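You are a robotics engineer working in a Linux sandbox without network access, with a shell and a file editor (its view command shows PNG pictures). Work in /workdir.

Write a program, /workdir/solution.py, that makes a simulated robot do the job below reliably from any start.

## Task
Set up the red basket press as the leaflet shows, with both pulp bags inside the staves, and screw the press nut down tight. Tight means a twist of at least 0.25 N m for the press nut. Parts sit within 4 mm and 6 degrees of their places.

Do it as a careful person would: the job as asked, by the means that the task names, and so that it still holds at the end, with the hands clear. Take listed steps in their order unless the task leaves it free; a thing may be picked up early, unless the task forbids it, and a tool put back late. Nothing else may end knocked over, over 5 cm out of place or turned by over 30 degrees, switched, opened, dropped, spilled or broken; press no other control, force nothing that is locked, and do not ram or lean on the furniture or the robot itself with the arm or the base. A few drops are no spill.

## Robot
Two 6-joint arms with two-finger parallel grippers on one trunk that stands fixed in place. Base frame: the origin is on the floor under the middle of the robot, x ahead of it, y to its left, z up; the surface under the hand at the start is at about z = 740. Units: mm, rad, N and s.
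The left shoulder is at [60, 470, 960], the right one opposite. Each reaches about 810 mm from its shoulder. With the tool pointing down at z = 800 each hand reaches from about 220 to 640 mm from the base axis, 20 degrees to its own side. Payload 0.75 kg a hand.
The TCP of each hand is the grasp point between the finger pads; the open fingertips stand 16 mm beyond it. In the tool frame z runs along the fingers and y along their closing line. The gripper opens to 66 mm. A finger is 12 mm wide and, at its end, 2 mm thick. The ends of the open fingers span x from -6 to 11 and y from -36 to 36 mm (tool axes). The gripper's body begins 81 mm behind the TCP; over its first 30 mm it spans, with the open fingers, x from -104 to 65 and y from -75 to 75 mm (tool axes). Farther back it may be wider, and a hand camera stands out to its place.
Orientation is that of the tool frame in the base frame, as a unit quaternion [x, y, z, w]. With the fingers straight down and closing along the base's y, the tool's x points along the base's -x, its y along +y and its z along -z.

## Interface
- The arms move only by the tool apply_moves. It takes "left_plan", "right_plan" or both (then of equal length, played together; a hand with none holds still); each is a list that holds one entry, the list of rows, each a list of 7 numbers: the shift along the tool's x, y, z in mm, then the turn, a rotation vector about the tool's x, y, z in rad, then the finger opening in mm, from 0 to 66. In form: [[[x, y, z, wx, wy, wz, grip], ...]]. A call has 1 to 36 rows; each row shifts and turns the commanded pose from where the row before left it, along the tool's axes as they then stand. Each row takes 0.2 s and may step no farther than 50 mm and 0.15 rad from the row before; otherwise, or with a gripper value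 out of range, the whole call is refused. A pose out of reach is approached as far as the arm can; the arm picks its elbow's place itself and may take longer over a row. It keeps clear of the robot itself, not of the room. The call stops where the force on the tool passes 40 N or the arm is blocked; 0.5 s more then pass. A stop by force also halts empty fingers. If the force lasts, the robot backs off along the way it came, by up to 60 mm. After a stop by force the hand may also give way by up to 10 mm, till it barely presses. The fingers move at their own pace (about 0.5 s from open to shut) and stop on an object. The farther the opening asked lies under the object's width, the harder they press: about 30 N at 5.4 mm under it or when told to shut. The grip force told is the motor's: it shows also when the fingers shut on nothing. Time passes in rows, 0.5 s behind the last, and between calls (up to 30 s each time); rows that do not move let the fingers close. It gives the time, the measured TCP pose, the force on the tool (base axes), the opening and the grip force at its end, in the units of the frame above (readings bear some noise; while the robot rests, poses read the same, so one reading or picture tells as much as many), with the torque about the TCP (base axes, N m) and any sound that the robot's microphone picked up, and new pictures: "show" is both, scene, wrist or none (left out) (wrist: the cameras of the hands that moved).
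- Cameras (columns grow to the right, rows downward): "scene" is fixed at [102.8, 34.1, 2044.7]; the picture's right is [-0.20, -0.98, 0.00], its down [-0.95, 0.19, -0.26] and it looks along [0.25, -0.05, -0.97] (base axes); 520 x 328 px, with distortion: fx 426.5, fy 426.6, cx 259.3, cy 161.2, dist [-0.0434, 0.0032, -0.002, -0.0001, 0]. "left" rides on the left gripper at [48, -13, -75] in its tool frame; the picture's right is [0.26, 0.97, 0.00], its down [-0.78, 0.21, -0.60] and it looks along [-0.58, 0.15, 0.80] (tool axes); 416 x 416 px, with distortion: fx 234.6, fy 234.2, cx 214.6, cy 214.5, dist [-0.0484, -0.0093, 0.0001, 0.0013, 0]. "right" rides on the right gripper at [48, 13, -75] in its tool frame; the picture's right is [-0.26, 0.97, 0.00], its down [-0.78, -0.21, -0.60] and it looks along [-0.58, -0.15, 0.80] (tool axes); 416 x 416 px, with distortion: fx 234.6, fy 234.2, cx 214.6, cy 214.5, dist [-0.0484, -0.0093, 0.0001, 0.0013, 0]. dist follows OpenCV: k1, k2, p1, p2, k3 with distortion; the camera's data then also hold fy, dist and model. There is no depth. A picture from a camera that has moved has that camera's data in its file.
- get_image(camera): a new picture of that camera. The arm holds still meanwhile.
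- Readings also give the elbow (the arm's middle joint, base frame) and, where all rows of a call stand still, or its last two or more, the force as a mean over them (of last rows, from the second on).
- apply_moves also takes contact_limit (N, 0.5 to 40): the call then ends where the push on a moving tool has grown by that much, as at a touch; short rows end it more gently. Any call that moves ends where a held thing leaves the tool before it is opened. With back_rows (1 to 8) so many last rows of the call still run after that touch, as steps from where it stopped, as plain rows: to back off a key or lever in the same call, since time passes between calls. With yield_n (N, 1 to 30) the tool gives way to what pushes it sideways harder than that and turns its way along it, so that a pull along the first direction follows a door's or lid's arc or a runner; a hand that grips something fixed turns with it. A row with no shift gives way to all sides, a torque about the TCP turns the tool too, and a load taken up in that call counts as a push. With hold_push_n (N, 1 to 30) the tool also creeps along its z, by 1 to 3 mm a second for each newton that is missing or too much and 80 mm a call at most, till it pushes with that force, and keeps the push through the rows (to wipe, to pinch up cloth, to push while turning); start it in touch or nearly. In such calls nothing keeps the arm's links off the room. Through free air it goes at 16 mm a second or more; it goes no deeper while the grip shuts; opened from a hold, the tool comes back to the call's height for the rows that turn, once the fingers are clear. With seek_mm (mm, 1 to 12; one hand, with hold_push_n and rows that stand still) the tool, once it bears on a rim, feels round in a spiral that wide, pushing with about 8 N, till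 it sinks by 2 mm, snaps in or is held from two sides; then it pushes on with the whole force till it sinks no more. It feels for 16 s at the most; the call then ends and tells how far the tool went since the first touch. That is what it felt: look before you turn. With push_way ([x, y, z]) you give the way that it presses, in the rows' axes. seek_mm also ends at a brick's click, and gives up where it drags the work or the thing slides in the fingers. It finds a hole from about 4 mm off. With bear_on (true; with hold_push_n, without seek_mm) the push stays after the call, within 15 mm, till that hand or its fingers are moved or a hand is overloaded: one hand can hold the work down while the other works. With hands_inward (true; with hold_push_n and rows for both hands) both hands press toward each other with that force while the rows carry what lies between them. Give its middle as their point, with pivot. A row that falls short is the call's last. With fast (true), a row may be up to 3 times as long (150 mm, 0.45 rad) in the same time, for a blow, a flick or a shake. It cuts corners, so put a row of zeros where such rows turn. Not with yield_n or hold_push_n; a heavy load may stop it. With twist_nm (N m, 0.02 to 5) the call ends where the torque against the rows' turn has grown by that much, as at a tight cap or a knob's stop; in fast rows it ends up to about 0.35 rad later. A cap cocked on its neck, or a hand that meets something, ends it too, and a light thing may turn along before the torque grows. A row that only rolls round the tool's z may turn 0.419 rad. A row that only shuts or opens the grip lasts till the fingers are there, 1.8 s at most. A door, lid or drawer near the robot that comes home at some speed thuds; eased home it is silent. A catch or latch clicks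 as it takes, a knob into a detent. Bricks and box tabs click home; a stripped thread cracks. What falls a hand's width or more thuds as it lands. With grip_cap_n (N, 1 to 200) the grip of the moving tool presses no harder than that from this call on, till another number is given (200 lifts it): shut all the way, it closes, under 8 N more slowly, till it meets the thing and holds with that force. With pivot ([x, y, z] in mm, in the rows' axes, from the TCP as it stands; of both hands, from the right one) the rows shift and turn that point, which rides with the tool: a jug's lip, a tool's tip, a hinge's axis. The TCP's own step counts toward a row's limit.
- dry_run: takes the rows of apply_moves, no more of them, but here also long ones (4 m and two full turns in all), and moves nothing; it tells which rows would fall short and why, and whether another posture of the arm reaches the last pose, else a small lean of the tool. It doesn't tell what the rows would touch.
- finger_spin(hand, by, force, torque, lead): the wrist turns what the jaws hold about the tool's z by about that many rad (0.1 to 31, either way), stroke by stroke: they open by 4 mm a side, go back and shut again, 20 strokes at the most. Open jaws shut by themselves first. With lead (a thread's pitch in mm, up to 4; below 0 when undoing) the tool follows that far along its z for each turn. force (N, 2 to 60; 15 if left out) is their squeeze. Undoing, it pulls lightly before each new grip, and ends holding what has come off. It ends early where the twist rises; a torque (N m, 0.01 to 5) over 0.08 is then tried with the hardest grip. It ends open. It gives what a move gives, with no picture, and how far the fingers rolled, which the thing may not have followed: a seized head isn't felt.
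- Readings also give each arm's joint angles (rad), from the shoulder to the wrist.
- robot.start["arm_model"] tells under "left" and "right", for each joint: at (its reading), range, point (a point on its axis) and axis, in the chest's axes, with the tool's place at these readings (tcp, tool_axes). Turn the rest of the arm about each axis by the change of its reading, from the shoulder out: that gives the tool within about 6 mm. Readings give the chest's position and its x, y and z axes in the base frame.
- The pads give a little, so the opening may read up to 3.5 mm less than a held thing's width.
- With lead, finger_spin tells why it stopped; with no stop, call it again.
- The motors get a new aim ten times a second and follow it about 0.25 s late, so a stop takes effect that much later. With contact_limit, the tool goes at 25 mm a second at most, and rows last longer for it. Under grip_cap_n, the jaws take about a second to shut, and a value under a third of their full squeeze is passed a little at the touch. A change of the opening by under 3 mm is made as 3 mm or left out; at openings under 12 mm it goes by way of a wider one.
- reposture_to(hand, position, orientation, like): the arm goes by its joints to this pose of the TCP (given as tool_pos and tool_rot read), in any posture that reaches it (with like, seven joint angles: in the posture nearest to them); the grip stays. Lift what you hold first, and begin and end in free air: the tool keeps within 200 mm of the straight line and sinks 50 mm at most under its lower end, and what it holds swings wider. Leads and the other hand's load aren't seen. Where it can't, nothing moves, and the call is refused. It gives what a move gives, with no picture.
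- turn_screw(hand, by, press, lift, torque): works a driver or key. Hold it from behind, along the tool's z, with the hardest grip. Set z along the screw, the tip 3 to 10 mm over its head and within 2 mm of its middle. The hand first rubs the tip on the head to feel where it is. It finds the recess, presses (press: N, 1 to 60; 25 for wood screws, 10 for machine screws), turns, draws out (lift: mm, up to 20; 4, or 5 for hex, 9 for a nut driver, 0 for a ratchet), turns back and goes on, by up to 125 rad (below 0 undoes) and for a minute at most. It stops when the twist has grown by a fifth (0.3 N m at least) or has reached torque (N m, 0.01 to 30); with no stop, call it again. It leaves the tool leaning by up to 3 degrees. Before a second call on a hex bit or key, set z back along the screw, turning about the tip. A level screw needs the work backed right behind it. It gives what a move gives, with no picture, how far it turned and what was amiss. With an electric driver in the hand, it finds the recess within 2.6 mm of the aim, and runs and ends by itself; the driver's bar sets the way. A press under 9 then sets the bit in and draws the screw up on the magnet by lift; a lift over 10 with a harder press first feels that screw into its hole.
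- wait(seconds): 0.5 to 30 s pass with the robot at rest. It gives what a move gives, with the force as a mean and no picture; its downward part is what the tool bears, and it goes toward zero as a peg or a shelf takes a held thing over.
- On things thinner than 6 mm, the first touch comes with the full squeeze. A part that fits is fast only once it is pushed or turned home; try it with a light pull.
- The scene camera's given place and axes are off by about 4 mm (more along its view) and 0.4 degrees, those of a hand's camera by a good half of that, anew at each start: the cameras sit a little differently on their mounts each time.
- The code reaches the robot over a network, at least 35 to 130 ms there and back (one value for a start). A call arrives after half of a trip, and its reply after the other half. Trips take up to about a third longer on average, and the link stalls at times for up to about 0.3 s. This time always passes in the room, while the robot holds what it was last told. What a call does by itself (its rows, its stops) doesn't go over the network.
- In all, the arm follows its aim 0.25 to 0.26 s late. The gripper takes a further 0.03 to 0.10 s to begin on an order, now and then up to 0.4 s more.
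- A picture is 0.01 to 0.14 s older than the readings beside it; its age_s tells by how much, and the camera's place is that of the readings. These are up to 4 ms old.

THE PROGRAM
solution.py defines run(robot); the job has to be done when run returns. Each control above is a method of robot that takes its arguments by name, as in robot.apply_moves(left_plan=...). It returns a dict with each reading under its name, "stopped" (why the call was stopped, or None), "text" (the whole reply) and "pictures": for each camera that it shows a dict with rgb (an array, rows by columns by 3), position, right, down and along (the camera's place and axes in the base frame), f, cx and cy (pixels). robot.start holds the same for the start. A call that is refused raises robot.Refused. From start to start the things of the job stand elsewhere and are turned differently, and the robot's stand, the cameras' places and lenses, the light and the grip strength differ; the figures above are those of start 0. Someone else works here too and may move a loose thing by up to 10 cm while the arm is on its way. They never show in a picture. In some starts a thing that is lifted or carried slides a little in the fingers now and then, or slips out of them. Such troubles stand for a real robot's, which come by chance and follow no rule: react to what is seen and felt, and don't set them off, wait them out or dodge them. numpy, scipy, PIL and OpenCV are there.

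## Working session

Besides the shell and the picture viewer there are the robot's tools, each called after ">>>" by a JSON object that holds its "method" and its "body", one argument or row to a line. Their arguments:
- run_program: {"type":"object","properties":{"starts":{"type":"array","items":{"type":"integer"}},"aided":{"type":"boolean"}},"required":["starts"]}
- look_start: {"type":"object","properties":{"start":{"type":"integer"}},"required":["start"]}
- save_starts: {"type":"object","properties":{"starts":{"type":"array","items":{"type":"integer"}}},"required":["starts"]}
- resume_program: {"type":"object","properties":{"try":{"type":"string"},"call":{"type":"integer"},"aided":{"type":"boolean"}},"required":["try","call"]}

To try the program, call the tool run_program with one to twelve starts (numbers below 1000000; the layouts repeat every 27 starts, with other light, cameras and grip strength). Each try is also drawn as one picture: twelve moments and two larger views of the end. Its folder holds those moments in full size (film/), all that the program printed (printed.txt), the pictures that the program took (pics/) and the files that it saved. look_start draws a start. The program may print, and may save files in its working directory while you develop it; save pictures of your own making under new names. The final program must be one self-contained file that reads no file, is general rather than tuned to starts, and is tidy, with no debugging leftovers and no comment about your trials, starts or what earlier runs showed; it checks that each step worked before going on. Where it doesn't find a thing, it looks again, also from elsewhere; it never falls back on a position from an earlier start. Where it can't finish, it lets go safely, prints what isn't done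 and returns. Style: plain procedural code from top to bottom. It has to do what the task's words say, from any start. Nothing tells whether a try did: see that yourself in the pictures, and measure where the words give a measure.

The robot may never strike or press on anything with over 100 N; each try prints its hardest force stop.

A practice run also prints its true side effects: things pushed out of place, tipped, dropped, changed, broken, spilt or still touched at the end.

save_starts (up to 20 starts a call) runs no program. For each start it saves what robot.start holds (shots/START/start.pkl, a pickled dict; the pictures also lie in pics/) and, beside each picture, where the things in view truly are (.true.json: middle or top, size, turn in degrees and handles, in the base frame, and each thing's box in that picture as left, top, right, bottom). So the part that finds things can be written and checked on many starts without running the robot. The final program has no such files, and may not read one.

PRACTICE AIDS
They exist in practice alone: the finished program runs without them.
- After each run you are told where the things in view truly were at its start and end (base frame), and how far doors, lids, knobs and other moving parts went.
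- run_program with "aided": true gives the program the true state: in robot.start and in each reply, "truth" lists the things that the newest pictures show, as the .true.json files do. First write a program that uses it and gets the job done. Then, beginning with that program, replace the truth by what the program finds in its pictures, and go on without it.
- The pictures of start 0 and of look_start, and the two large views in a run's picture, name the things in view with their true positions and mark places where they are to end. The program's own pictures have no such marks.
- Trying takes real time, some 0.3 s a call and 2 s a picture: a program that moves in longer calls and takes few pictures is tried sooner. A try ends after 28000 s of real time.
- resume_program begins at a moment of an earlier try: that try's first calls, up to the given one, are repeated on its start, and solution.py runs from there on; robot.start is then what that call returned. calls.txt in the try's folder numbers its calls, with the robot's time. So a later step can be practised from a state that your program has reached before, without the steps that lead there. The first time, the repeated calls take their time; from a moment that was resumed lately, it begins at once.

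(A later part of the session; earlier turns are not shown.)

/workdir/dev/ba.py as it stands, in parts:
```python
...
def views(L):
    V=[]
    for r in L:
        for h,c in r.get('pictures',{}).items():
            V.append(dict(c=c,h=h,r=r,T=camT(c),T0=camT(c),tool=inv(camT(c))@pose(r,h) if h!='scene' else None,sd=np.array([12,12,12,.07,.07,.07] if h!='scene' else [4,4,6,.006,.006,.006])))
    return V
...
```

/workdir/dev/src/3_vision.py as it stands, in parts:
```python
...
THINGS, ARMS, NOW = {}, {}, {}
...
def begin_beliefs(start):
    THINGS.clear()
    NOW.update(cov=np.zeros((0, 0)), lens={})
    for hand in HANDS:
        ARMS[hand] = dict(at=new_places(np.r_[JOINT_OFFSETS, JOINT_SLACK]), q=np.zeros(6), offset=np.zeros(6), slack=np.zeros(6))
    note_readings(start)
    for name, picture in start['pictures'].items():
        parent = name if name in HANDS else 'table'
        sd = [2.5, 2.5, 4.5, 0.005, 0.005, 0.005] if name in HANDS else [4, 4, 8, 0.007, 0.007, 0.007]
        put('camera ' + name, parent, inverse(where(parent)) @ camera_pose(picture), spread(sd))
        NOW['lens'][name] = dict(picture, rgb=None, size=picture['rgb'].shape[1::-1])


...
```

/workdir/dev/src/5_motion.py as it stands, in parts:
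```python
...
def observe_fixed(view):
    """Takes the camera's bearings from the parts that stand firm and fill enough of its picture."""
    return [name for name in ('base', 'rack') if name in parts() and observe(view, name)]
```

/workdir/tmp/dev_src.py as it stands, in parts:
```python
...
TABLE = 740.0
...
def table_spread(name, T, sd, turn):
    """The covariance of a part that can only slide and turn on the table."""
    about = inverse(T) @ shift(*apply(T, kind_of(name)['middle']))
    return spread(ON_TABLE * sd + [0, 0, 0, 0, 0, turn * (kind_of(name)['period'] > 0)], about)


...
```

```bash
cd /workdir && cat dev/src/5_motion.py dev/src/6_survey.py dev/src/9_run.py dev/trace.py dev/build.py dev/m1.py dev/dl.py
```

```text
# ---------------------------------------------------------------- clearance

ROBOT_STAND = dict(solids=[slab(-500, 185, -700, 700, 0, 845)])
for entry in KINDS.values():
    entry['points'] = surface_points(entry['mesh']['quads'], 10) if entry['radius'] < 80 else None


def distance_to(kind, points):
    """The signed distance from points in a part's own frame to its solids."""
    nearest = np.full(len(points), np.inf)
    for low, high, inner, outer, lean in kind['solids']:
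        p = apply(spin('y', -lean), points) if lean else points
        r = np.hypot(p[:, 0], p[:, 1])
        d = np.c_[np.maximum(low - p, p - high), np.maximum(r - outer, inner - r)]
        nearest = np.minimum(nearest, norm(np.maximum(d, 0), axis=1) + np.minimum(d.max(1), 0))
    return nearest


def clearance(points, but=(), reach=70.0):
    """The distance from each point to the table or the nearest part, up to reach."""
    nearest = np.minimum(points[:, 2] - TABLE, reach) if 'table' not in but else np.full(len(points), reach)
    for name in parts(but):
        kind, T = kind_of(name), where(name)
        offset = points - apply(T, kind['middle'])
        near = np.flatnonzero(np.einsum('ij,ij->i', offset, offset) < (kind['radius'] + reach) ** 2)
        if len(near):
            nearest[near] = np.minimum(nearest[near], distance_to(kind, apply(inverse(T), points[near])))
    return nearest


def held_by(hand):
    return next(iter(children(hand)), None)


def true_joints(hand):
    return ARMS[hand]['q'] + ARMS[hand]['offset'] + ARMS[hand]['slack']


def joints_for(hand, T):
    """The joint readings at which the TCP truly has these poses."""
    return solve_joints(hand, T) - ARMS[hand]['offset'] - ARMS[hand]['slack']


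def reachable(hand, T):
    return (joint_room(joints_for(hand, T)) > 0) & (solve_joints(hand, T)[..., 2] > LOWEST[2])


def arm_balls(hand, q):
    """Rough balls over the whole arm for these joint readings: centres and radii."""
    frames = link_poses(hand, q + ARMS[hand]['offset'])
    gap = ARMS[hand]['gap'] / 2
    tool = np.r_[HAND_BALLS, [CAMERA_BALL[hand]], [[6, s * (gap + y), z, r] for s in (1, -1) for y, z, r in
                                                  ((2, 8, 10), (6, -10, 14), (12, -32, 20), (16, -58, 26))]]
    links = [(frames[1], np.array([[0, 0, z, 55.0] for z in (0, 100, 200)])),
             (frames[2], np.array([[0, 0, z, 48.0] for z in (0, 60, 120, 180, 240, 290)])), (frames[6], tool)]
    return np.concatenate([apply(F, b[:, :3]) for F, b in links], -2), np.concatenate([b[:, 3] for _, b in links])


def hand_room(hand, T, gap, but=()):
    """The clearance of the hand at each of these poses."""
    balls = hand_balls(hand, gap)
    return (clearance(apply(T, balls[:, :3]).reshape(-1, 3), but).reshape(len(T), -1) - balls[:, 3]).min(1)


def arm_room(hand, q, but=()):
    """The clearance of the arm and its load from the parts, the stand and the other arm."""
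    load = held_by(hand)
    but = (*but, load)
    T = forward(hand, q + ARMS[hand]['offset'] + ARMS[hand]['slack'])
    centres, radii = arm_balls(hand, q)
    room = np.minimum(hand_room(hand, T, ARMS[hand]['gap'], but),
                      (clearance(centres[:, 3:9].reshape(-1, 3), but, 90).reshape(len(q), -1) - radii[3:9]).min(1))
    if load:
        points = apply(T @ THINGS[load]['T'], kind_of(load)['points'])
        room = np.minimum(room, clearance(points.reshape(-1, 3), but).reshape(len(q), -1).min(1))
        few = points[:, ::len(points[0]) // 16]
        centres, radii = np.concatenate([centres, few], 1), np.r_[radii, np.full(few.shape[1], 8)]
    room = np.minimum(room, (distance_to(ROBOT_STAND, centres[:, 9:].reshape(-1, 3)).reshape(len(q), -1) - radii[9:]).min(1))
    if OTHER[hand] not in but:
        others, sizes = arm_balls(OTHER[hand], ARMS[OTHER[hand]]['q'])
        room = np.minimum(room, (norm(centres[:, :, None] - others, axis=3) - radii[:, None] - sizes).min((1, 2)) - 8)
    return np.minimum(room, (centres[..., 2] - radii).min(1) - NOW['ceiling'])


# ---------------------------------------------------------------- moving an arm

# A joint stops this far short of its aim, because of its friction.
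PLAY = np.array([3, 10, 7.5, 2.5, 2, 5]) * 1e-3


def send(hand, aims, grip, free=True, **options):
    """Sends joint aims as rows. In free air, the aim is known to end within the play of the reading."""
    arm = ARMS[hand]
    rows = []
    for aim, opening in zip(aims, np.broadcast_to(grip, len(aims))):
        step = to_twist(inverse(forward(hand, arm['aim'])) @ forward(hand, aim))
        pieces = int(max(norm(step[:3]) / 48, norm(step[3:]) / 0.145) * 1.02) + 1
        poses = forward(hand, np.linspace(arm['aim'], aim, pieces + 1))
        rows += [[*map(float, to_twist(inverse(a) @ b)), float(np.clip(opening, 0, 66))] for a, b in zip(poses, poses[1:])]
        arm.update(aim=aim, grip=opening)
    for first in range(0, len(rows), 36):
        reply = NOW['robot'].apply_moves(**{hand + '_plan': [rows[first:first + 36]]}, **options)
        note_readings(reply)
        if reply['stopped']:
            arm['aim'] = arm['q']
            break
    trace_move(hand, rows, options, reply)  #D
    if free:
        arm['aim'] = arm['q'] + np.clip(arm['aim'] - arm['q'], -PLAY, PLAY)
    return reply


def follow(hand, path, step=36.0, grip=None, pause=0, **options):
    """Leads the arm through these joint readings, aiming past each by the play; the last step is eased."""
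    arm = ARMS[hand]
    q, lag, aims = arm['q'], arm['aim'] - arm['q'], []
    for goal in path:
        change = goal - q
        lag = np.where(np.abs(change) > 4e-4, np.sign(change) * PLAY, np.clip(lag, -PLAY, PLAY) - change)
        poses = forward(hand, np.linspace(q, goal, 6))
        length = sum(max(norm(v[:3]), norm(v[3:]) * 300) for v in map(to_twist, inverse(poses[:-1]) @ poses[1:]))
        aims += list(np.linspace(q, goal, int(length / step) + 2)[1:] + lag)
        q = goal
    if length > 8:
        aims[-1:] = [aims[-1] - change * f * min(1, step / length) for f in (0.4, 0.12, 0)]
    return send(hand, aims + aims[-1:] * pause, arm['grip'] if grip is None else grip, **options)


def line_to(hand, T, spacing=15.0):
    """Joint readings along the straight line from the hand's pose to T."""
    start = where(hand)
    v = to_twist(inverse(start) @ T)
    n = int(max(norm(v[:3]), norm(v[3:]) * 150) / spacing) + 1
    return joints_for(hand, np.array([start @ from_twist(v * t) for t in np.arange(1, n + 1) / n]))


def glide(hand, T, step=15.0, **options):
    return follow(hand, line_to(hand, T), step, **options)


def settle(hand, T, point=(0, 0, 0), within=0.8, tries=5):
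    """Corrects until a point of the tool frame is where the pose T puts it. Gives the miss."""
    for attempt in range(tries + 1):
        miss = apply(T, point) - apply(where(hand), point)
        if attempt == tries or (norm(miss) < within and norm(to_twist(inverse(T) @ where(hand))[3:]) < 0.015):
            log('   settle', hand, attempt, miss)  #D
            return miss
        follow(hand, [joints_for(hand, T)], 10)


def set_grip(hand, opening, **options):
    return send(hand, [ARMS[hand]['aim']] * 2, opening, free=False, **options)


def route_cost(hand, route, but):
    """The length of a route through joint space, with a toll where it passes close; infinite if it touches."""
    legs = [np.linspace(a, b, int(np.abs((b - a) * [600, 600, 450, 200, 250, 120]).sum() / 22) + 2)[1:] for a, b in zip(route, route[1:])]
    q = np.concatenate([route[:1]] + legs)
    room = arm_room(hand, q, but)
    from_ends = np.minimum(room[0] + 2.5 * np.arange(len(q)), room[-1] + 2.5 * np.arange(len(q))[::-1])
    if (room < np.minimum(from_ends - 3, 9)).any():
        return np.inf
    return len(q) + 3 * len(route) + np.maximum(np.minimum(from_ends, 28) - room, 0).sum()


def raised(hand, q, height, back):
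    """The joints with the wrist raised and drawn back toward the shoulder."""
    T = forward(hand, q)
    return solve_joints(hand, shift(-back * np.cos(q[0]), -back * np.sin(q[0]), height) @ T)


def plan_route(hand, goal, but=()):
    start = ARMS[hand]['q']
    best = route_cost(hand, [start, goal], but), [goal]
    for attempt in range(60):
        if best[0] < np.inf and attempt >= (8 if best[0] > 30 + 1.3 * np.abs((goal - start) * [27, 27, 20, 9, 11, 5]).sum() else 0):
            break
        wild = attempt > 12
        height, back = RANDOM.uniform(30, 130 + 70 * wild), RANDOM.uniform(0, 60 + 200 * wild)
        ends = [[start, goal], [start], [goal], [(start + goal) / 2]][attempt % 4]
        vias = [np.clip(raised(hand, q, height, back), LOWEST, HIGHEST) for q in ends]
        cost = route_cost(hand, [start] + vias + [goal], but)
        if cost < best[0]:
            best = cost, vias + [goal]
    return best[1] if best[0] < np.inf else None


def travel(hand, goal, but=(), **options):
    """Takes the arm by a clear route to these joint readings, parking the other arm if that is in the way."""
    route = plan_route(hand, goal, but) if arm_room(hand, goal[None], but)[0] > 0 else None
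    if route is None and OTHER[hand] not in but and not parked(OTHER[hand]):
        park(OTHER[hand])
    route = route or plan_route(hand, goal, but)
    log('  travel', hand, route and len(route), goal)  #D
    return route is not None and not follow(hand, route, **options)['stopped']


def parking(hand):
    side = 1 if hand == 'left' else -1
    return solve_joints(hand, shift(300, 500 * side, 1090) @ pointing(0.1 * side, 0.2))


def parked(hand):
    return np.abs(ARMS[hand]['q'] - parking(hand)).max() < 0.1


def park(hand):
    route = None if parked(hand) else plan_route(hand, parking(hand))
    if route:
        follow(hand, route)


# ---------------------------------------------------------------- looking

def picture_from(camera):
    return view_of(camera, NOW['robot'].get_image(camera=camera)['pictures'][camera])


def in_plain_view(hand, T, points, but):
    """The share of these points that the hand's camera would see with the TCP at T."""
    camera = T @ THINGS['camera ' + hand]['T']
    load = held_by(hand)
    quads = [backdrop(dict(arms=arm_quads([OTHER[hand]])), (*but, load))[0], apply(T, hand_quads(ARMS[hand]['gap']))]
    quads = np.concatenate(quads + ([apply(T @ THINGS[load]['T'], kind_of(load)['mesh']['quads'])] if load else []))
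    sight = points - camera[:3, 3]
    clear = cast(camera[:3, 3], unit(sight), quads, quads[:, 0])[0] > norm(sight, axis=1) - 6
    return (clear & in_picture(NOW['lens'][hand], pixels(NOW['lens'][hand], apply(inverse(camera), points)), 15)).mean()


def viewpoint(hand, points, distance, wish=None, but=(), avoid=None):
    """Joints from which the hand's camera sees the points: near the wished (heading, tilt, roll), else near by."""
    target, n = points.mean(0), 1500
    angles = RANDOM.uniform([-1.3, -0.35, -1.2], [1.3, 1.15, 1.2], (n, 3))
    ahead = np.arctan2(*(target - SHOULDER[hand])[1::-1])
    R = pointing(ahead + angles[:, 0], angles[:, 1]) @ spin('z', angles[:, 2])
    far = distance * RANDOM.uniform(0.85, 1.6, n)
    rays = unit(np.c_[RANDOM.uniform(-0.15, 0.15, n), RANDOM.uniform(-0.5, -0.1, n), np.ones(n)]) * far[:, None]
    T = shift(*(target - np.einsum('nij,nj->ni', R[:, :3, :3], apply(THINGS['camera ' + hand]['T'], rays))).T) @ R
    q = joints_for(hand, T)
    cost = 4 * (far / distance - 1) + (np.abs(q - ARMS[hand]['q']) @ [2, 1, 1, 0.5, 0.7, 0.3] if wish is None else 3 * norm(angles - wish, axis=1))
    if avoid is not None:
        cost += 5 * np.maximum(unit(target - (T @ THINGS['camera ' + hand]['T'])[:, :3, 3]) @ avoid - 0.7, 0) / 0.3
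    order = [k for k in np.argsort(cost + 1e3 * ~reachable(hand, T))[:150] if reachable(hand, T[k])]
    order = np.array(order, int)[arm_room(hand, q[order]) > 28][:25] if order else []
    return min(((cost[k] + 12 * (1 - in_plain_view(hand, T[k], points, but)), list(q[k])) for k in order), default=(0, None))[1]


def look_at(hand, points, distance, wish=None, but=(), avoid=None):
    """Brings the hand's camera to bear on the points and takes a picture; None if it can't."""
    q = viewpoint(hand, np.array(points, float), distance, wish, but, avoid)
    if q is None or not travel(hand, np.array(q), pause=1):
        return None
    return picture_from(hand)


def observe_fixed(view):
    """Takes the camera's bearings from the parts that stand firm and fill enough of its picture."""
    return [name for name in ('base', 'rack') if name in parts() and observe(view, name)]


# ---------------------------------------------------------------- the first survey

STAVES = [f'stave {k}' for k in range(12)]
LOOSE = ['hoop', 'plate', 'bag 0', 'bag 1', 'nut', 'washer', 'block']


def patch(x, y, radius, z=TABLE + 20):
    return level(np.r_[circle(radius, 8), [[0, 0]]] + [x, y], z)


def find(views, name, area=WORKSPACE, rests=None, enough=0.15):
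    """Searches the pictures for a part and, if it is there, believes it."""
    merit, T = search(views, name, area, rests)
    log('  find', name, round(merit, 2), T if T is None else (T[:3, 3], round(yaw_of(T) / DEG)))  #D
    if merit < enough:
        return False
    put(name, 'table', T, table_spread(name, T, 8, 0.06))
    if name == 'rack':
        for stave, slot in zip(STAVES, RACK_SLOTS):
            put(stave, 'rack', slot, spread([0.3, 0.3, 0.1, 0.003, 0.003, 0.01]))
    if name == 'washer':
        put('stand', 'table', T @ inverse(UPRIGHT[name]), table_spread('stand', T, 3, 0))
    return True


def survey():
    """Finds the parts and calibrates both arms on the base."""
    for hand in HANDS:
        park(hand)
    scene = picture_from('scene')
    find([scene], 'leaflet', (550, 950, -400, 300))
    for name in ('base', 'rack'):
        if find([scene], name, enough=0.1):
            observe(scene, name)
    views = [scene]
    spots = {'left': [(400, 150)], 'right': [(380, -130), (400, -400), (630, -380)]}
    for hand in HANDS:
        for distance, wish in ((380, (0, 0.2, 0)), (300, (0.7, 0.5, -0.8)), (260, (-0.7, 0.6, 0.8))):
            view = look_at(hand, patch(*where('base')[:2, 3], 90, TABLE + 50), distance, wish, ['base'])
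            observe_fixed(view)
        for spot in spots[hand]:
            view = look_at(hand, patch(*spot, 150), 400, (0, -0.1, 0), parts())
            observe_fixed(view)
            views.append(view)
        park(hand)
    return views


def begin(robot):
    begin_beliefs(robot.start)
    NOW.update(robot=robot, ceiling=TABLE + 210)
    for arm in ARMS.values():
        arm.update(aim=arm['q'], grip=66.0)
import pickle, os, time, copy, gzip
np.set_printoptions(precision=2, suppress=True, linewidth=170)
TRACE = dict(file=None, calls=0, fits=[])
def log(*a):
    if TRACE['file']: print(*a, file=TRACE['file'], flush=True)
def trace_fit(view, name, fit):
    if fit is None: log('   fit', view['name'], name, None); return
    log('   fit', view['name'], name, 'n=%d sh=%.2f m=%.2f s=%.1f' % (fit['count'], fit['share'], fit['match'], fit['surprise']), fit['twist'] * [1, 1, 1, 57.3, 57.3, 57.3], '' if convincing(fit) else 'NO')
    TRACE['fits'].append((TRACE['calls'], view['name'], name, fit['uv'].astype(np.float32), convincing(fit)))
def trace_search(view, name, T, fit, merit):
    TRACE.setdefault('search', []).append((view['name'], name, T, fit['match'], fit['count'], merit, fit['uv']))
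def trace_move(hand, rows, options, reply):
    a = ARMS[hand]
    log('   move#%d' % TRACE['calls'], hand, len(rows), 'lag', ((a['aim'] - a['q']) * 1000).round(1), 'at', where(hand)[:3, 3].round(1), 'F', np.array(reply[hand + '_ft_force']), 'gap', reply[hand + '_finger_gap'], options or '', ('STOP ' + str(reply['stopped'])) if reply['stopped'] else '')
class Tap:
    def __init__(s, robot): s.robot = robot; s.start = robot.start; s.Refused = robot.Refused; s.log = []
    def __getattr__(s, name):
        def call(**k):
            r = getattr(s.robot, name)(**k); TRACE['calls'] += 1
            s.log.append((TRACE['calls'], name, k, {a: b for a, b in r.items() if a != 'pictures'}))
            if r.get('pictures'): checkpoint('pic', r); log('  picture #%d' % TRACE['calls'], list(r['pictures']))
            t = r.get('text', '')
            if name != 'apply_moves' and name != 'get_image' or 'sound' in t or 'heard' in t: log('   text:', ' | '.join(l for l in t.splitlines() if not l.startswith(('left_', 'right_', 'chest', 't:'))))
            return r
        return call
def checkpoint(tag, reply=None):
    now = {k: v for k, v in NOW.items() if k not in ('robot', 'reply', 'cov', 'views')}
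    pics = {k: dict(p, rgb=None) for k, p in reply['pictures'].items()} if reply else None
    with gzip.open('ck/%s%04d.gz' % (tag, TRACE['calls']), 'wb', 1) as f: pickle.dump((THINGS, ARMS, now, NOW['cov'] if tag != 'pic' else NOW['cov'].astype(np.float32), pics, TRACE['calls']), f)
    if tag != 'pic': log('CHECKPOINT', tag, TRACE['calls'])
def restore(path):
    t, a, n, cov, pics, calls = pickle.load(gzip.open(path))
    THINGS.clear(); THINGS.update(t); ARMS.clear(); ARMS.update(a); NOW.update(n, cov=cov.astype(float)); TRACE['calls'] = calls
    return pics
def traced(robot, main):
    os.makedirs('ck', exist_ok=True); TRACE.update(file=open('log.txt', 'w'), calls=0, fits=[]); tap = Tap(robot); t0 = time.time(); c0 = time.process_time()
    try: main(tap)
    except Exception:
        import traceback; log(traceback.format_exc()); print(traceback.format_exc()[-600:])
    finally:
        log('END calls', TRACE['calls'], 'real %.0f cpu %.0f' % (time.time() - t0, time.process_time() - c0)); checkpoint('end')
        pickle.dump((tap.log, TRACE['fits']), open('calls.pkl', 'wb'))
"""usage: build.py [final] [main.py]  -> solution.py (dev build keeps #D lines and adds dev/trace.py)"""
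import sys,glob,re
final='final' in sys.argv[1:];extra=[a for a in sys.argv[1:] if a.endswith('.py')]
def source(final=False,extra=()):
    s=''.join(open(f).read() for f in sorted(glob.glob('/workdir/dev/src/*.py')))
    if final: return ''.join(l for l in s.splitlines(True) if not l.rstrip().endswith('#D'))
    return s+'\n\n'+open('/workdir/dev/trace.py').read()+''.join('\n\n'+open(f).read() for f in extra)
if __name__=='__main__':
    s=source(final,extra);compile(s,'solution.py','exec');open('/workdir/solution.py','w').write(s);print(len(s.splitlines()),'lines')
def main(robot):
    begin(robot); views = survey(); checkpoint('survey')
    pickle.dump([{k: (v.astype(np.uint8) if k == 'rgb' else v) for k, v in w.items() if isinstance(k, str) and k not in ('linear', 'maps', 'tones')} for w in views], open('views.pkl', 'wb'))
    for name in LOOSE: find(views, name)
def run(robot): traced(robot, main)
import sys,json,glob
sys.path.insert(0,'/workdir/dev')
from build import source
exec(compile(source(),'/workdir/tmp/dev_src.py','exec'));open('/workdir/tmp/dev_src.py','w').write(source())
from PIL import Image
def tile(ims,cols,out='/workdir/tmp/m.png'):
    h=max(i.shape[0] for i in ims);w=max(i.shape[1] for i in ims);W=np.zeros((h*((len(ims)+cols-1)//cols),w*min(cols,len(ims)),3),np.uint8)
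    for k,i in enumerate(ims): W[k//cols*h:k//cols*h+i.shape[0],k%cols*w:k%cols*w+i.shape[1]]=i
    Image.fromarray(W).save(out)
def overlay(rgb,pts,sc=2,text=''):
    im=cv2.resize(np.asarray(rgb).astype(np.uint8),None,fx=sc,fy=sc,interpolation=cv2.INTER_CUBIC)
    for uv,col in pts:
        for u in uv: cv2.circle(im,(int((u[0]+.5)*sc*8-4),int((u[1]+.5)*sc*8-4)),6,col,-1,cv2.LINE_AA,3)
    if rgb.shape[0]==rgb.shape[1]: im=np.ascontiguousarray(im[::-1,::-1])
    cv2.putText(im,text,(4,16),0,.55,(255,255,0),1,cv2.LINE_AA)
    return im
```

View /workdir/start0/pics/000_scene.png

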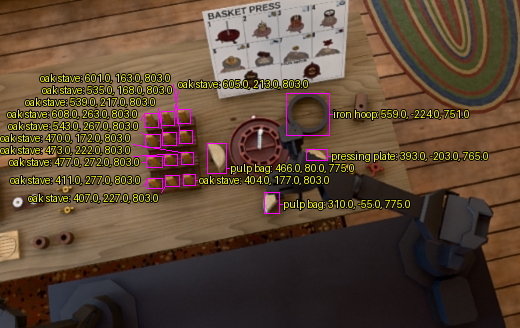

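```bash
cd /workdir && cat dev/u2.py && python - <<'E'
import re
p='dev/src/5_motion.py';s=open(p).read()
s=s.replace("return np.minimum(room, (centres[..., 2] - radii).min(1) - NOW['ceiling'])","return np.minimum(room, (centres[:, 9:, 2] - radii[9:]).min(1) - NOW['unknown up to'])")
open(p,'w').write(s)
p='dev/src/9_run.py';s=open(p).read()
s=s.replace("NOW.update(robot=robot, ceiling=TABLE + 210)","NOW.update({'robot': robot, 'unknown up to': TABLE + 170})")
open(p,'w').write(s)
p='dev/src/3_vision.py';s=open(p).read()
s=s.replace("else [4, 4, 8, 0.007, 0.007, 0.007]","else [4, 4, 9, 0.008, 0.008, 0.008]")
open(p,'w').write(s)
p='dev/src/6_survey.py';s=open(p).read()
s=s.replace("""['base'])
            observe_fixed(view)""","""['base'])
            if view:
                observe_fixed(view)""").replace("""            observe_fixed(view)
            views.append(view)""","""            if view:
                observe_fixed(view)
                views.append(view)""").replace("table_spread(name, T, 8, 0.06))\n    if name == 'rack'","table_spread(name, T, 15, 0.06))\n    if name == 'rack'")
open(p,'w').write(s)
E
python dev/build.py dev/m1.py
```

```text
exec(open('/workdir/dev/dl.py').read())
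cam=sys.argv[1];ims=[]
for s in map(int,sys.argv[2:]):
    r=pickle.load(open(f'shots/{s}/start.pkl','rb'));begin_beliefs(r);v=view_of(cam,r['pictures'][cam]);t0=time.time();out=[];pts=[]
    for k,name in enumerate(('leaflet','base','rack','hoop','plate','bag 0','bag 1','nut','washer','block')):
        TRACE['search']=[];m,T=search([v],name,(550,950,-400,300) if name=='leaflet' else WORKSPACE)
        if T is None: out.append(name+' -');continue
        S=sorted(TRACE['search'],key=lambda a:-a[5]);b=S[0];alt=[a[5] for a in S if norm(a[2][:2,3]-T[:2,3])>45]
        out.append('%s %.2f(%.2f)/%.2f'%(name[:5],m,b[3],max(alt+[0])))
        pts.append((b[6],[(0,255,0),(0,255,255),(255,0,255)][k%3] if m>.15 else (255,255,255)))
        if m>.15:
            put(name,'table',T,spread(ON_TABLE))
            if name=='rack':
                for i,S in enumerate(RACK_SLOTS): put(f'stave {i}','rack',S,spread([.3,.3,.1,.003,.003,.01]))
    print(s,'%.1fs'%(time.time()-t0),' '.join(out));ims.append(overlay(v['rgb'],pts,2 if cam=='scene' else 2,str(s)))
    im=ims[-1]
    if cam=='scene':
        u=pixels(v,apply(inverse(where('camera scene')),[[520,-80,740.]]))[0]*2;x=int(np.clip(u[0]-330,0,im.shape[1]-660));ims[-1]=im[:,x:x+660]
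tile(ims,3)
1175 lines
```

>>> {"method": "run_program", "body": {
  "starts": [1,13]
}}

```text
start 1: the program ran to its end; ended at 60 s after 25 calls; force stops 0; side effects: none; picture: runs/009_start1/film.png
truly, at the start (base frame, mm): oak stave middle [329.0, 205.0, 803.0], turned -94.0 degrees; oak stave middle [325.0, 155.0, 803.0], turned -94.0 degrees; oak stave middle [321.0, 105.0, 803.0], turned -94.0 degrees; oak stave middle [395.0, 200.0, 803.0], turned -94.0 degrees; oak stave middle [391.0, 150.0, 803.0], turned -94.0 degrees; oak stave middle [387.0, 100.0, 803.0], turned -94.0 degrees; oak stave middle [460.0, 195.0, 803.0], turned -94.0 degrees; oak stave middle [456.0, 145.0, 803.0], turned -94.0 degrees; oak stave middle [453.0, 95.0, 803.0], turned -94.0 degrees; oak stave middle [526.0, 190.0, 803.0], turned -94.0 degrees; oak stave middle [522.0, 140.0, 803.0], turned -94.0 degrees; oak stave middle [518.0, 90.0, 803.0], turned -94.0 degrees; pulp bag middle [352.0, -37.0, 775.0], turned 169.0 degrees; pulp bag middle [397.0, -171.0, 775.0], turned -94.0 degrees; iron hoop middle [511.0, -324.0, 751.0], turned -97.0 degrees; pressing plate middle [361.0, -298.0, 765.0], turned 69.0 degrees
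truly, at the end (base frame, mm): oak stave middle [329.0, 205.0, 803.0], turned -94.0 degrees; oak stave middle [325.0, 155.0, 803.0], turned -94.0 degrees; oak stave middle [321.0, 105.0, 803.0], turned -94.0 degrees; oak stave middle [395.0, 200.0, 803.0], turned -94.0 degrees; oak stave middle [391.0, 150.0, 803.0], turned -94.0 degrees; oak stave middle [387.0, 100.0, 803.0], turned -94.0 degrees; oak stave middle [460.0, 195.0, 803.0], turned -94.0 degrees; oak stave middle [456.0, 145.0, 803.0], turned -94.0 degrees; oak stave middle [453.0, 95.0, 803.0], turned -94.0 degrees; oak stave middle [526.0, 190.0, 803.0], turned -94.0 degrees; oak stave middle [522.0, 140.0, 803.0], turned -94.0 degrees; oak stave middle [518.0, 90.0, 803.0], turned -94.0 degrees; pulp bag middle [352.0, -37.0, 775.0], turned 169.0 degrees; pulp bag middle [397.0, -171.0, 775.0], turned -94.0 degrees; iron hoop middle [511.0, -324.0, 751.0], turned -97.0 degrees; pressing plate middle [361.0, -298.0, 765.0], turned 69.0 degrees

start 13: the program ran to its end; ended at 7 s after 3 calls; force stops 0; side effects: none; picture: runs/009_start13/film.png
truly, at the start (base frame, mm): oak stave middle [411.0, 288.0, 803.0], turned -95.0 degrees; oak stave middle [407.0, 238.0, 803.0], turned -95.0 degrees; oak stave middle [402.0, 189.0, 803.0], turned -95.0 degrees; oak stave middle [477.0, 282.0, 803.0], turned -95.0 degrees; oak stave middle [473.0, 233.0, 803.0], turned -95.0 degrees; oak stave middle [468.0, 183.0, 803.0], turned -95.0 degrees; oak stave middle [543.0, 277.0, 803.0], turned -95.0 degrees; oak stave middle [538.0, 227.0, 803.0], turned -95.0 degrees; oak stave middle [534.0, 177.0, 803.0], turned -95.0 degrees; oak stave middle [608.0, 271.0, 803.0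], turned -95.0 degrees; oak stave middle [604.0, 221.0, 803.0], turned -95.0 degrees; oak stave middle [600.0, 171.0, 803.0], turned -95.0 degrees; pulp bag middle [415.0, 66.0, 775.0], turned 0.0 degrees; pulp bag middle [407.0, -25.0, 775.0], turned -104.0 degrees; iron hoop middle [639.0, -168.0, 751.0], turned 13.0 degrees; pressing plate middle [481.0, -201.0, 765.0], turned -175.0 degrees
truly, at the end (base frame, mm): oak stave middle [411.0, 288.0, 803.0], turned -95.0 degrees; oak stave middle [407.0, 238.0, 803.0], turned -95.0 degrees; oak stave middle [402.0, 189.0, 803.0], turned -95.0 degrees; oak stave middle [477.0, 282.0, 803.0], turned -95.0 degrees; oak stave middle [473.0, 233.0, 803.0], turned -95.0 degrees; oak stave middle [468.0, 183.0, 803.0], turned -95.0 degrees; oak stave middle [543.0, 277.0, 803.0], turned -95.0 degrees; oak stave middle [538.0, 227.0, 803.0], turned -95.0 degrees; oak stave middle [534.0, 177.0, 803.0], turned -95.0 degrees; oak stave middle [608.0, 271.0, 803.0], turned -95.0 degrees; oak stave middle [604.0, 221.0, 803.0], turned -95.0 degrees; oak stave middle [600.0, 171.0, 803.0], turned -95.0 degrees; pulp bag middle [415.0, 66.0, 775.0], turned 0.0 degrees; pulp bag middle [407.0, -25.0, 775.0], turned -104.0 degrees; iron hoop middle [639.0, -168.0, 751.0], turned 13.0 degrees; pressing plate middle [481.0, -201.0, 765.0], turned -175.0 degrees
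Traceback (most recent call last):
  File "solution.py", line 1163, in traced
    try: main(tap)
         ~~~~^^^^^
  File "solution.py", line 1172, in main
    begin(robot); views = survey(); checkpoint('survey')
                          ~~~~~~^^
  File "solution.py", line 1108, in survey
    view = look_at(hand, patch(*where('base')[:2, 3], 90, TABLE + 50), distance, wish, ['base'])
                                ~~~~~^^^^^^^^
  File "solution.py", line 360, in where
    return where(THINGS[name]['parent']) @ THINGS[name]['T']
                 ~~~~~~^^^^^^
KeyError: 'base'
```

```bash
cd /workdir && cat runs/009_start1/log.txt | cut -c1-200; cat runs/009_start13/log.txt | head -20 | cut -c1-200; ls runs/009_start1 runs/009_start1/pics
```

```text
   move#1 left 14 lag [-14.2  -4.2  -7.8  22.2   1.8  -9.5] at [ 297.7  498.9 1086.5] F [2.5 0.  1.2] gap 66.1  
   move#2 right 14 lag [ 15.   -5.1  -2.4 -22.8  -2.7  14.1] at [ 297.8 -499.  1087.9] F [ 2.8 -1.2  0.7] gap 66.1  
  picture #3 ['scene']
  find leaflet 0.36 (array([ 680.1 , -209.34,  740.01]), 1)
  find base 0.2 (array([ 504.38, -111.88,  740.  ]), 0)
   fit scene base n=227 sh=0.32 m=0.73 s=5.4 [  3.34   2.4  -17.58  -0.42   0.57  -0.14] 
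  find rack 0.28 (array([407.64, 134.23, 740.  ]), -4)
   fit scene rack n=303 sh=0.41 m=0.75 s=2.1 [ 8.49  9.74  5.62  0.04 -0.03 -0.13] 
  travel left 1 [-1.05  0.39  1.13  0.16  1.21 -0.55]
   move#4 left 19 lag [  0.8  -4.2 -21.2  -3.8  -4.4  -3.6] at [ 358.2    9.5 1035.6] F [-2.2  3.  -1.4] gap 66.1  
  picture #5 ['left']
   fit left base n=511 sh=0.57 m=0.70 s=1.4 [ 3.17  3.18  0.3   0.58 -0.03 -2.  ] 
   fit left rack n=203 sh=0.23 m=0.67 s=1.4 [ 0.02 -0.84 -1.17 -0.05 -0.25 -0.14] 
  travel left 1 [-1.09  0.73  0.61  0.27  1.39 -1.5 ]
   move#6 left 11 lag [ 1.3 -5.7 -3.2 -2.9 -1.6 -9.7] at [ 387.7  -54.  1026.7] F [-2.7  4.7 -2.5] gap 66.1  
  picture #7 ['left']
   fit left base n=590 sh=0.66 m=0.65 s=1.4 [-2.61 -1.14  0.09 -0.21  0.31 -0.16] 
   fit left rack n=135 sh=0.15 m=0.69 s=1.7 [ 1.14  0.05 -1.05 -0.12 -0.14 -0.12] 
  travel left 1 [-0.42  0.92  0.52 -0.65  1.47  1.97]
   move#8 left 27 lag [  5.1   3.1 -28.3   5.7  13.8  -3.1] at [564.6 104.1 971.4] F [-5.5  2.4 -0.7] gap 66.1  
  picture #9 ['left']
   fit left base n=438 sh=0.49 m=0.66 s=1.2 [ 3.07  1.63 -2.26  0.34 -0.28  0.16] 
   fit left rack n=118 sh=0.13 m=0.57 s=3.5 [ 1.48  0.7  -0.71 -0.1   0.16 -0.31] 
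  travel left 1 [-0.83  0.26  1.27  0.02  1.67  0.03]
   move#10 left 18 lag [ -1.4  -4.4 -12.2  -6.3  16.   -2.4] at [ 345.6  164.4 1043.6] F [ 3.  -2.8  0. ] gap 66.1  
  picture #11 ['left']
   fit left base n=407 sh=0.45 m=0.68 s=0.3 [ 1.12  0.51 -0.24  0.11 -0.05  0.01] 
   fit left rack n=454 sh=0.50 m=0.69 s=0.3 [-0.18 -0.32 -0.1  -0.07  0.03  0.08] 
   move#12 left 13 lag [-23.8  -0.5   0.1  21.3  -3.7 -24.8] at [ 294.6  500.9 1088.1] F [0.9 0.2 0.9] gap 66.1  
  travel right 1 [ 0.67  0.66  0.67 -0.01  1.77 -0.02]
   move#13 right 16 lag [  5.4   4.5 -31.4   1.6   9.    1.8] at [ 475.5 -143.  1023.4] F [-2.9 -3.8 -2.2] gap 66.1  
  picture #14 ['right']
   fit right base n=597 sh=0.66 m=0.65 s=3.7 [17.25  6.46  4.78  0.63 -2.19 -4.95] 
   fit right rack n=40 sh=0.04 m=0.66 s=1.1 [ 0.83  0.73  0.82  0.11  0.1  -0.24] 
  travel right 1 [ 0.35  0.2   1.64  0.38  1.06 -1.63]
   move#15 right 14 lag [ -3.5 -16.2   4.4  -2.3  -1.    5.1] at [ 463.  -252.2  975.3] F [ 4.2  1.4 -0.5] gap 66.1  
  picture #16 ['right']
   fit right base n=527 sh=0.59 m=0.72 s=6.8 [ 7.79 -4.4  -0.46 -0.47 -1.31 -0.46] 
   fit right rack n=335 sh=0.37 m=0.73 s=2.2 [ 0.83  0.47  1.14  0.18  0.08 -0.13] 
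  travel right 1 [ 1.07  0.27  1.44 -0.48  1.15  2.2 ]
   move#17 right 27 lag [  0.4  12.8 -20.7  11.2   5.2   3.8] at [ 370.7  -89.9 1012.1] F [-0.8 -2.3  0.1] gap 66.1  
  picture #18 ['right']
   fit right base n=577 sh=0.64 m=0.68 s=5.6 [-6.12  6.31 -1.    0.5   0.25  0.29] 
   fit right rack None
  travel right 1 [ 0.89 -0.19  1.78 -0.02  1.33  0.12]
   move#19 right 18 lag [ -8.8  -1.7   2.9   4.4   8.9 -14.5] at [ 272.3 -211.5 1065.3] F [-0.1  1.3  1.2] gap 66.1  
  picture #20 ['right']
   fit right base n=446 sh=0.50 m=0.74 s=0.2 [0.01 0.77 0.33 0.02 0.01 0.01] 
   fit right rack n=247 sh=0.27 m=0.73 s=0.8 [ 0.5   0.33  0.7   0.11 -0.01 -0.12] 
  travel right 1 [ 0.46 -0.27  1.97 -0.03  1.33  0.53]
   move#21 right 11 lag [  2.7  -2.7   4.3 -12.    4.4  17.8] at [ 319.8 -351.2 1025.4] F [1.3 0.5 0.4] gap 66.1  
  picture #22 ['right']
   fit right base n=46 sh=0.05 m=0.68 s=1.8 [-2.61  0.15 -1.34 -0.04  0.18  0.09] 
   fit right rack None
  travel right 1 [ 0.21  0.5   0.88 -0.    1.77  0.23]
   move#23 right 10 lag [ 7.4  6.3 -5.8 -9.  -1.7 -4.4] at [ 529.5 -377.2 1048.5] F [-5.2  0.  -2.4] gap 66.1  
  picture #24 ['right']
   fit right base n=229 sh=0.25 m=0.69 s=0.5 [-1.16 -0.52 -0.49 -0.08  0.04  0.09] 
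   fit right rack None
   move#25 right 11 lag [11.1  1.6  1.6 -7.6  0.7  4.3] at [ 288.5 -501.3 1088.7] F [2.1 0.3 1.4] gap 66.1  
CHECKPOINT survey 25
  find hoop 0.26 (array([ 507.92, -326.11,  740.  ]), 0)
  find plate 0.42 (array([ 356.89, -305.57,  740.  ]), 0)
  find bag 0 0.28 (array([354.21,  -9.95, 740.  ]), -111)
  find bag 1 0.28 (array([ 366.29, -169.13,  740.  ]), -4)
  find nut 0.19 (array([ 569.3 , -508.87,  740.  ]), -9)
  find washer 0.24 (array([ 438.77, -496.42,  757.  ]), 0)
  find block 0.26 (array([ 630.06, -406.62,  740.  ]), 14)
END calls 25 real 70 cpu 33
CHECKPOINT end 25
   move#1 left 13 lag [-11.3  -2.6  -3.2  20.6   1.9 -10.4] at [ 298.3  498.6 1088.4] F [0.5 0.  1.4] gap 65.9  
   move#2 right 15 lag [ 22.   -1.   -4.9 -28.1  -5.   20.9] at [ 296.4 -499.4 1088. ] F [1.7 0.9 0.7] gap 65.9  
  picture #3 ['scene']
  find leaflet 0.37 (array([ 777.31, -100.95,  740.  ]), -4)
  find base 0.1 (array([576.96,  -6.86, 740.  ]), 0)
  find rack 0.28 (array([511.73, 222.5 , 740.  ]), -5)
   fit scene rack n=326 sh=0.43 m=0.77 s=0.8 [ 0.64  0.23 -1.47 -0.29 -0.26 -0.13] 
Traceback (most recent call last):
  File "solution.py", line 1163, in traced
    try: main(tap)
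         ~~~~^^^^^
  File "solution.py", line 1172, in main
    begin(robot); views = survey(); checkpoint('survey')
                          ~~~~~~^^
  File "solution.py", line 1108, in survey
    view = look_at(hand, patch(*where('base')[:2, 3], 90, TABLE + 50), distance, wish, ['base'])
                                ~~~~~^^^^^^^^
  File "solution.py", line 360, in where
    return where(THINGS[name]['parent']) @ THINGS[name]['T']
                 ~~~~~~^^^^^^
runs/009_start1:
calls.pkl
calls.txt
ck
film
film.png
log.txt
pics
printed.txt
solution.py
views.pkl

runs/009_start1/pics:
000_left.json
000_left.png
000_right.json
000_right.png
000_scene.json
000_scene.png
004_scene.json
004_scene.png
007_left.json
007_left.png
009_left.json
009_left.png
012_left.json
012_left.png
014_left.json
014_left.png
018_right.json
018_right.png
021_right.json
021_right.png
024_right.json
024_right.png
026_right.json
026_right.png
029_right.json
029_right.png
031_right.json
031_right.png
```

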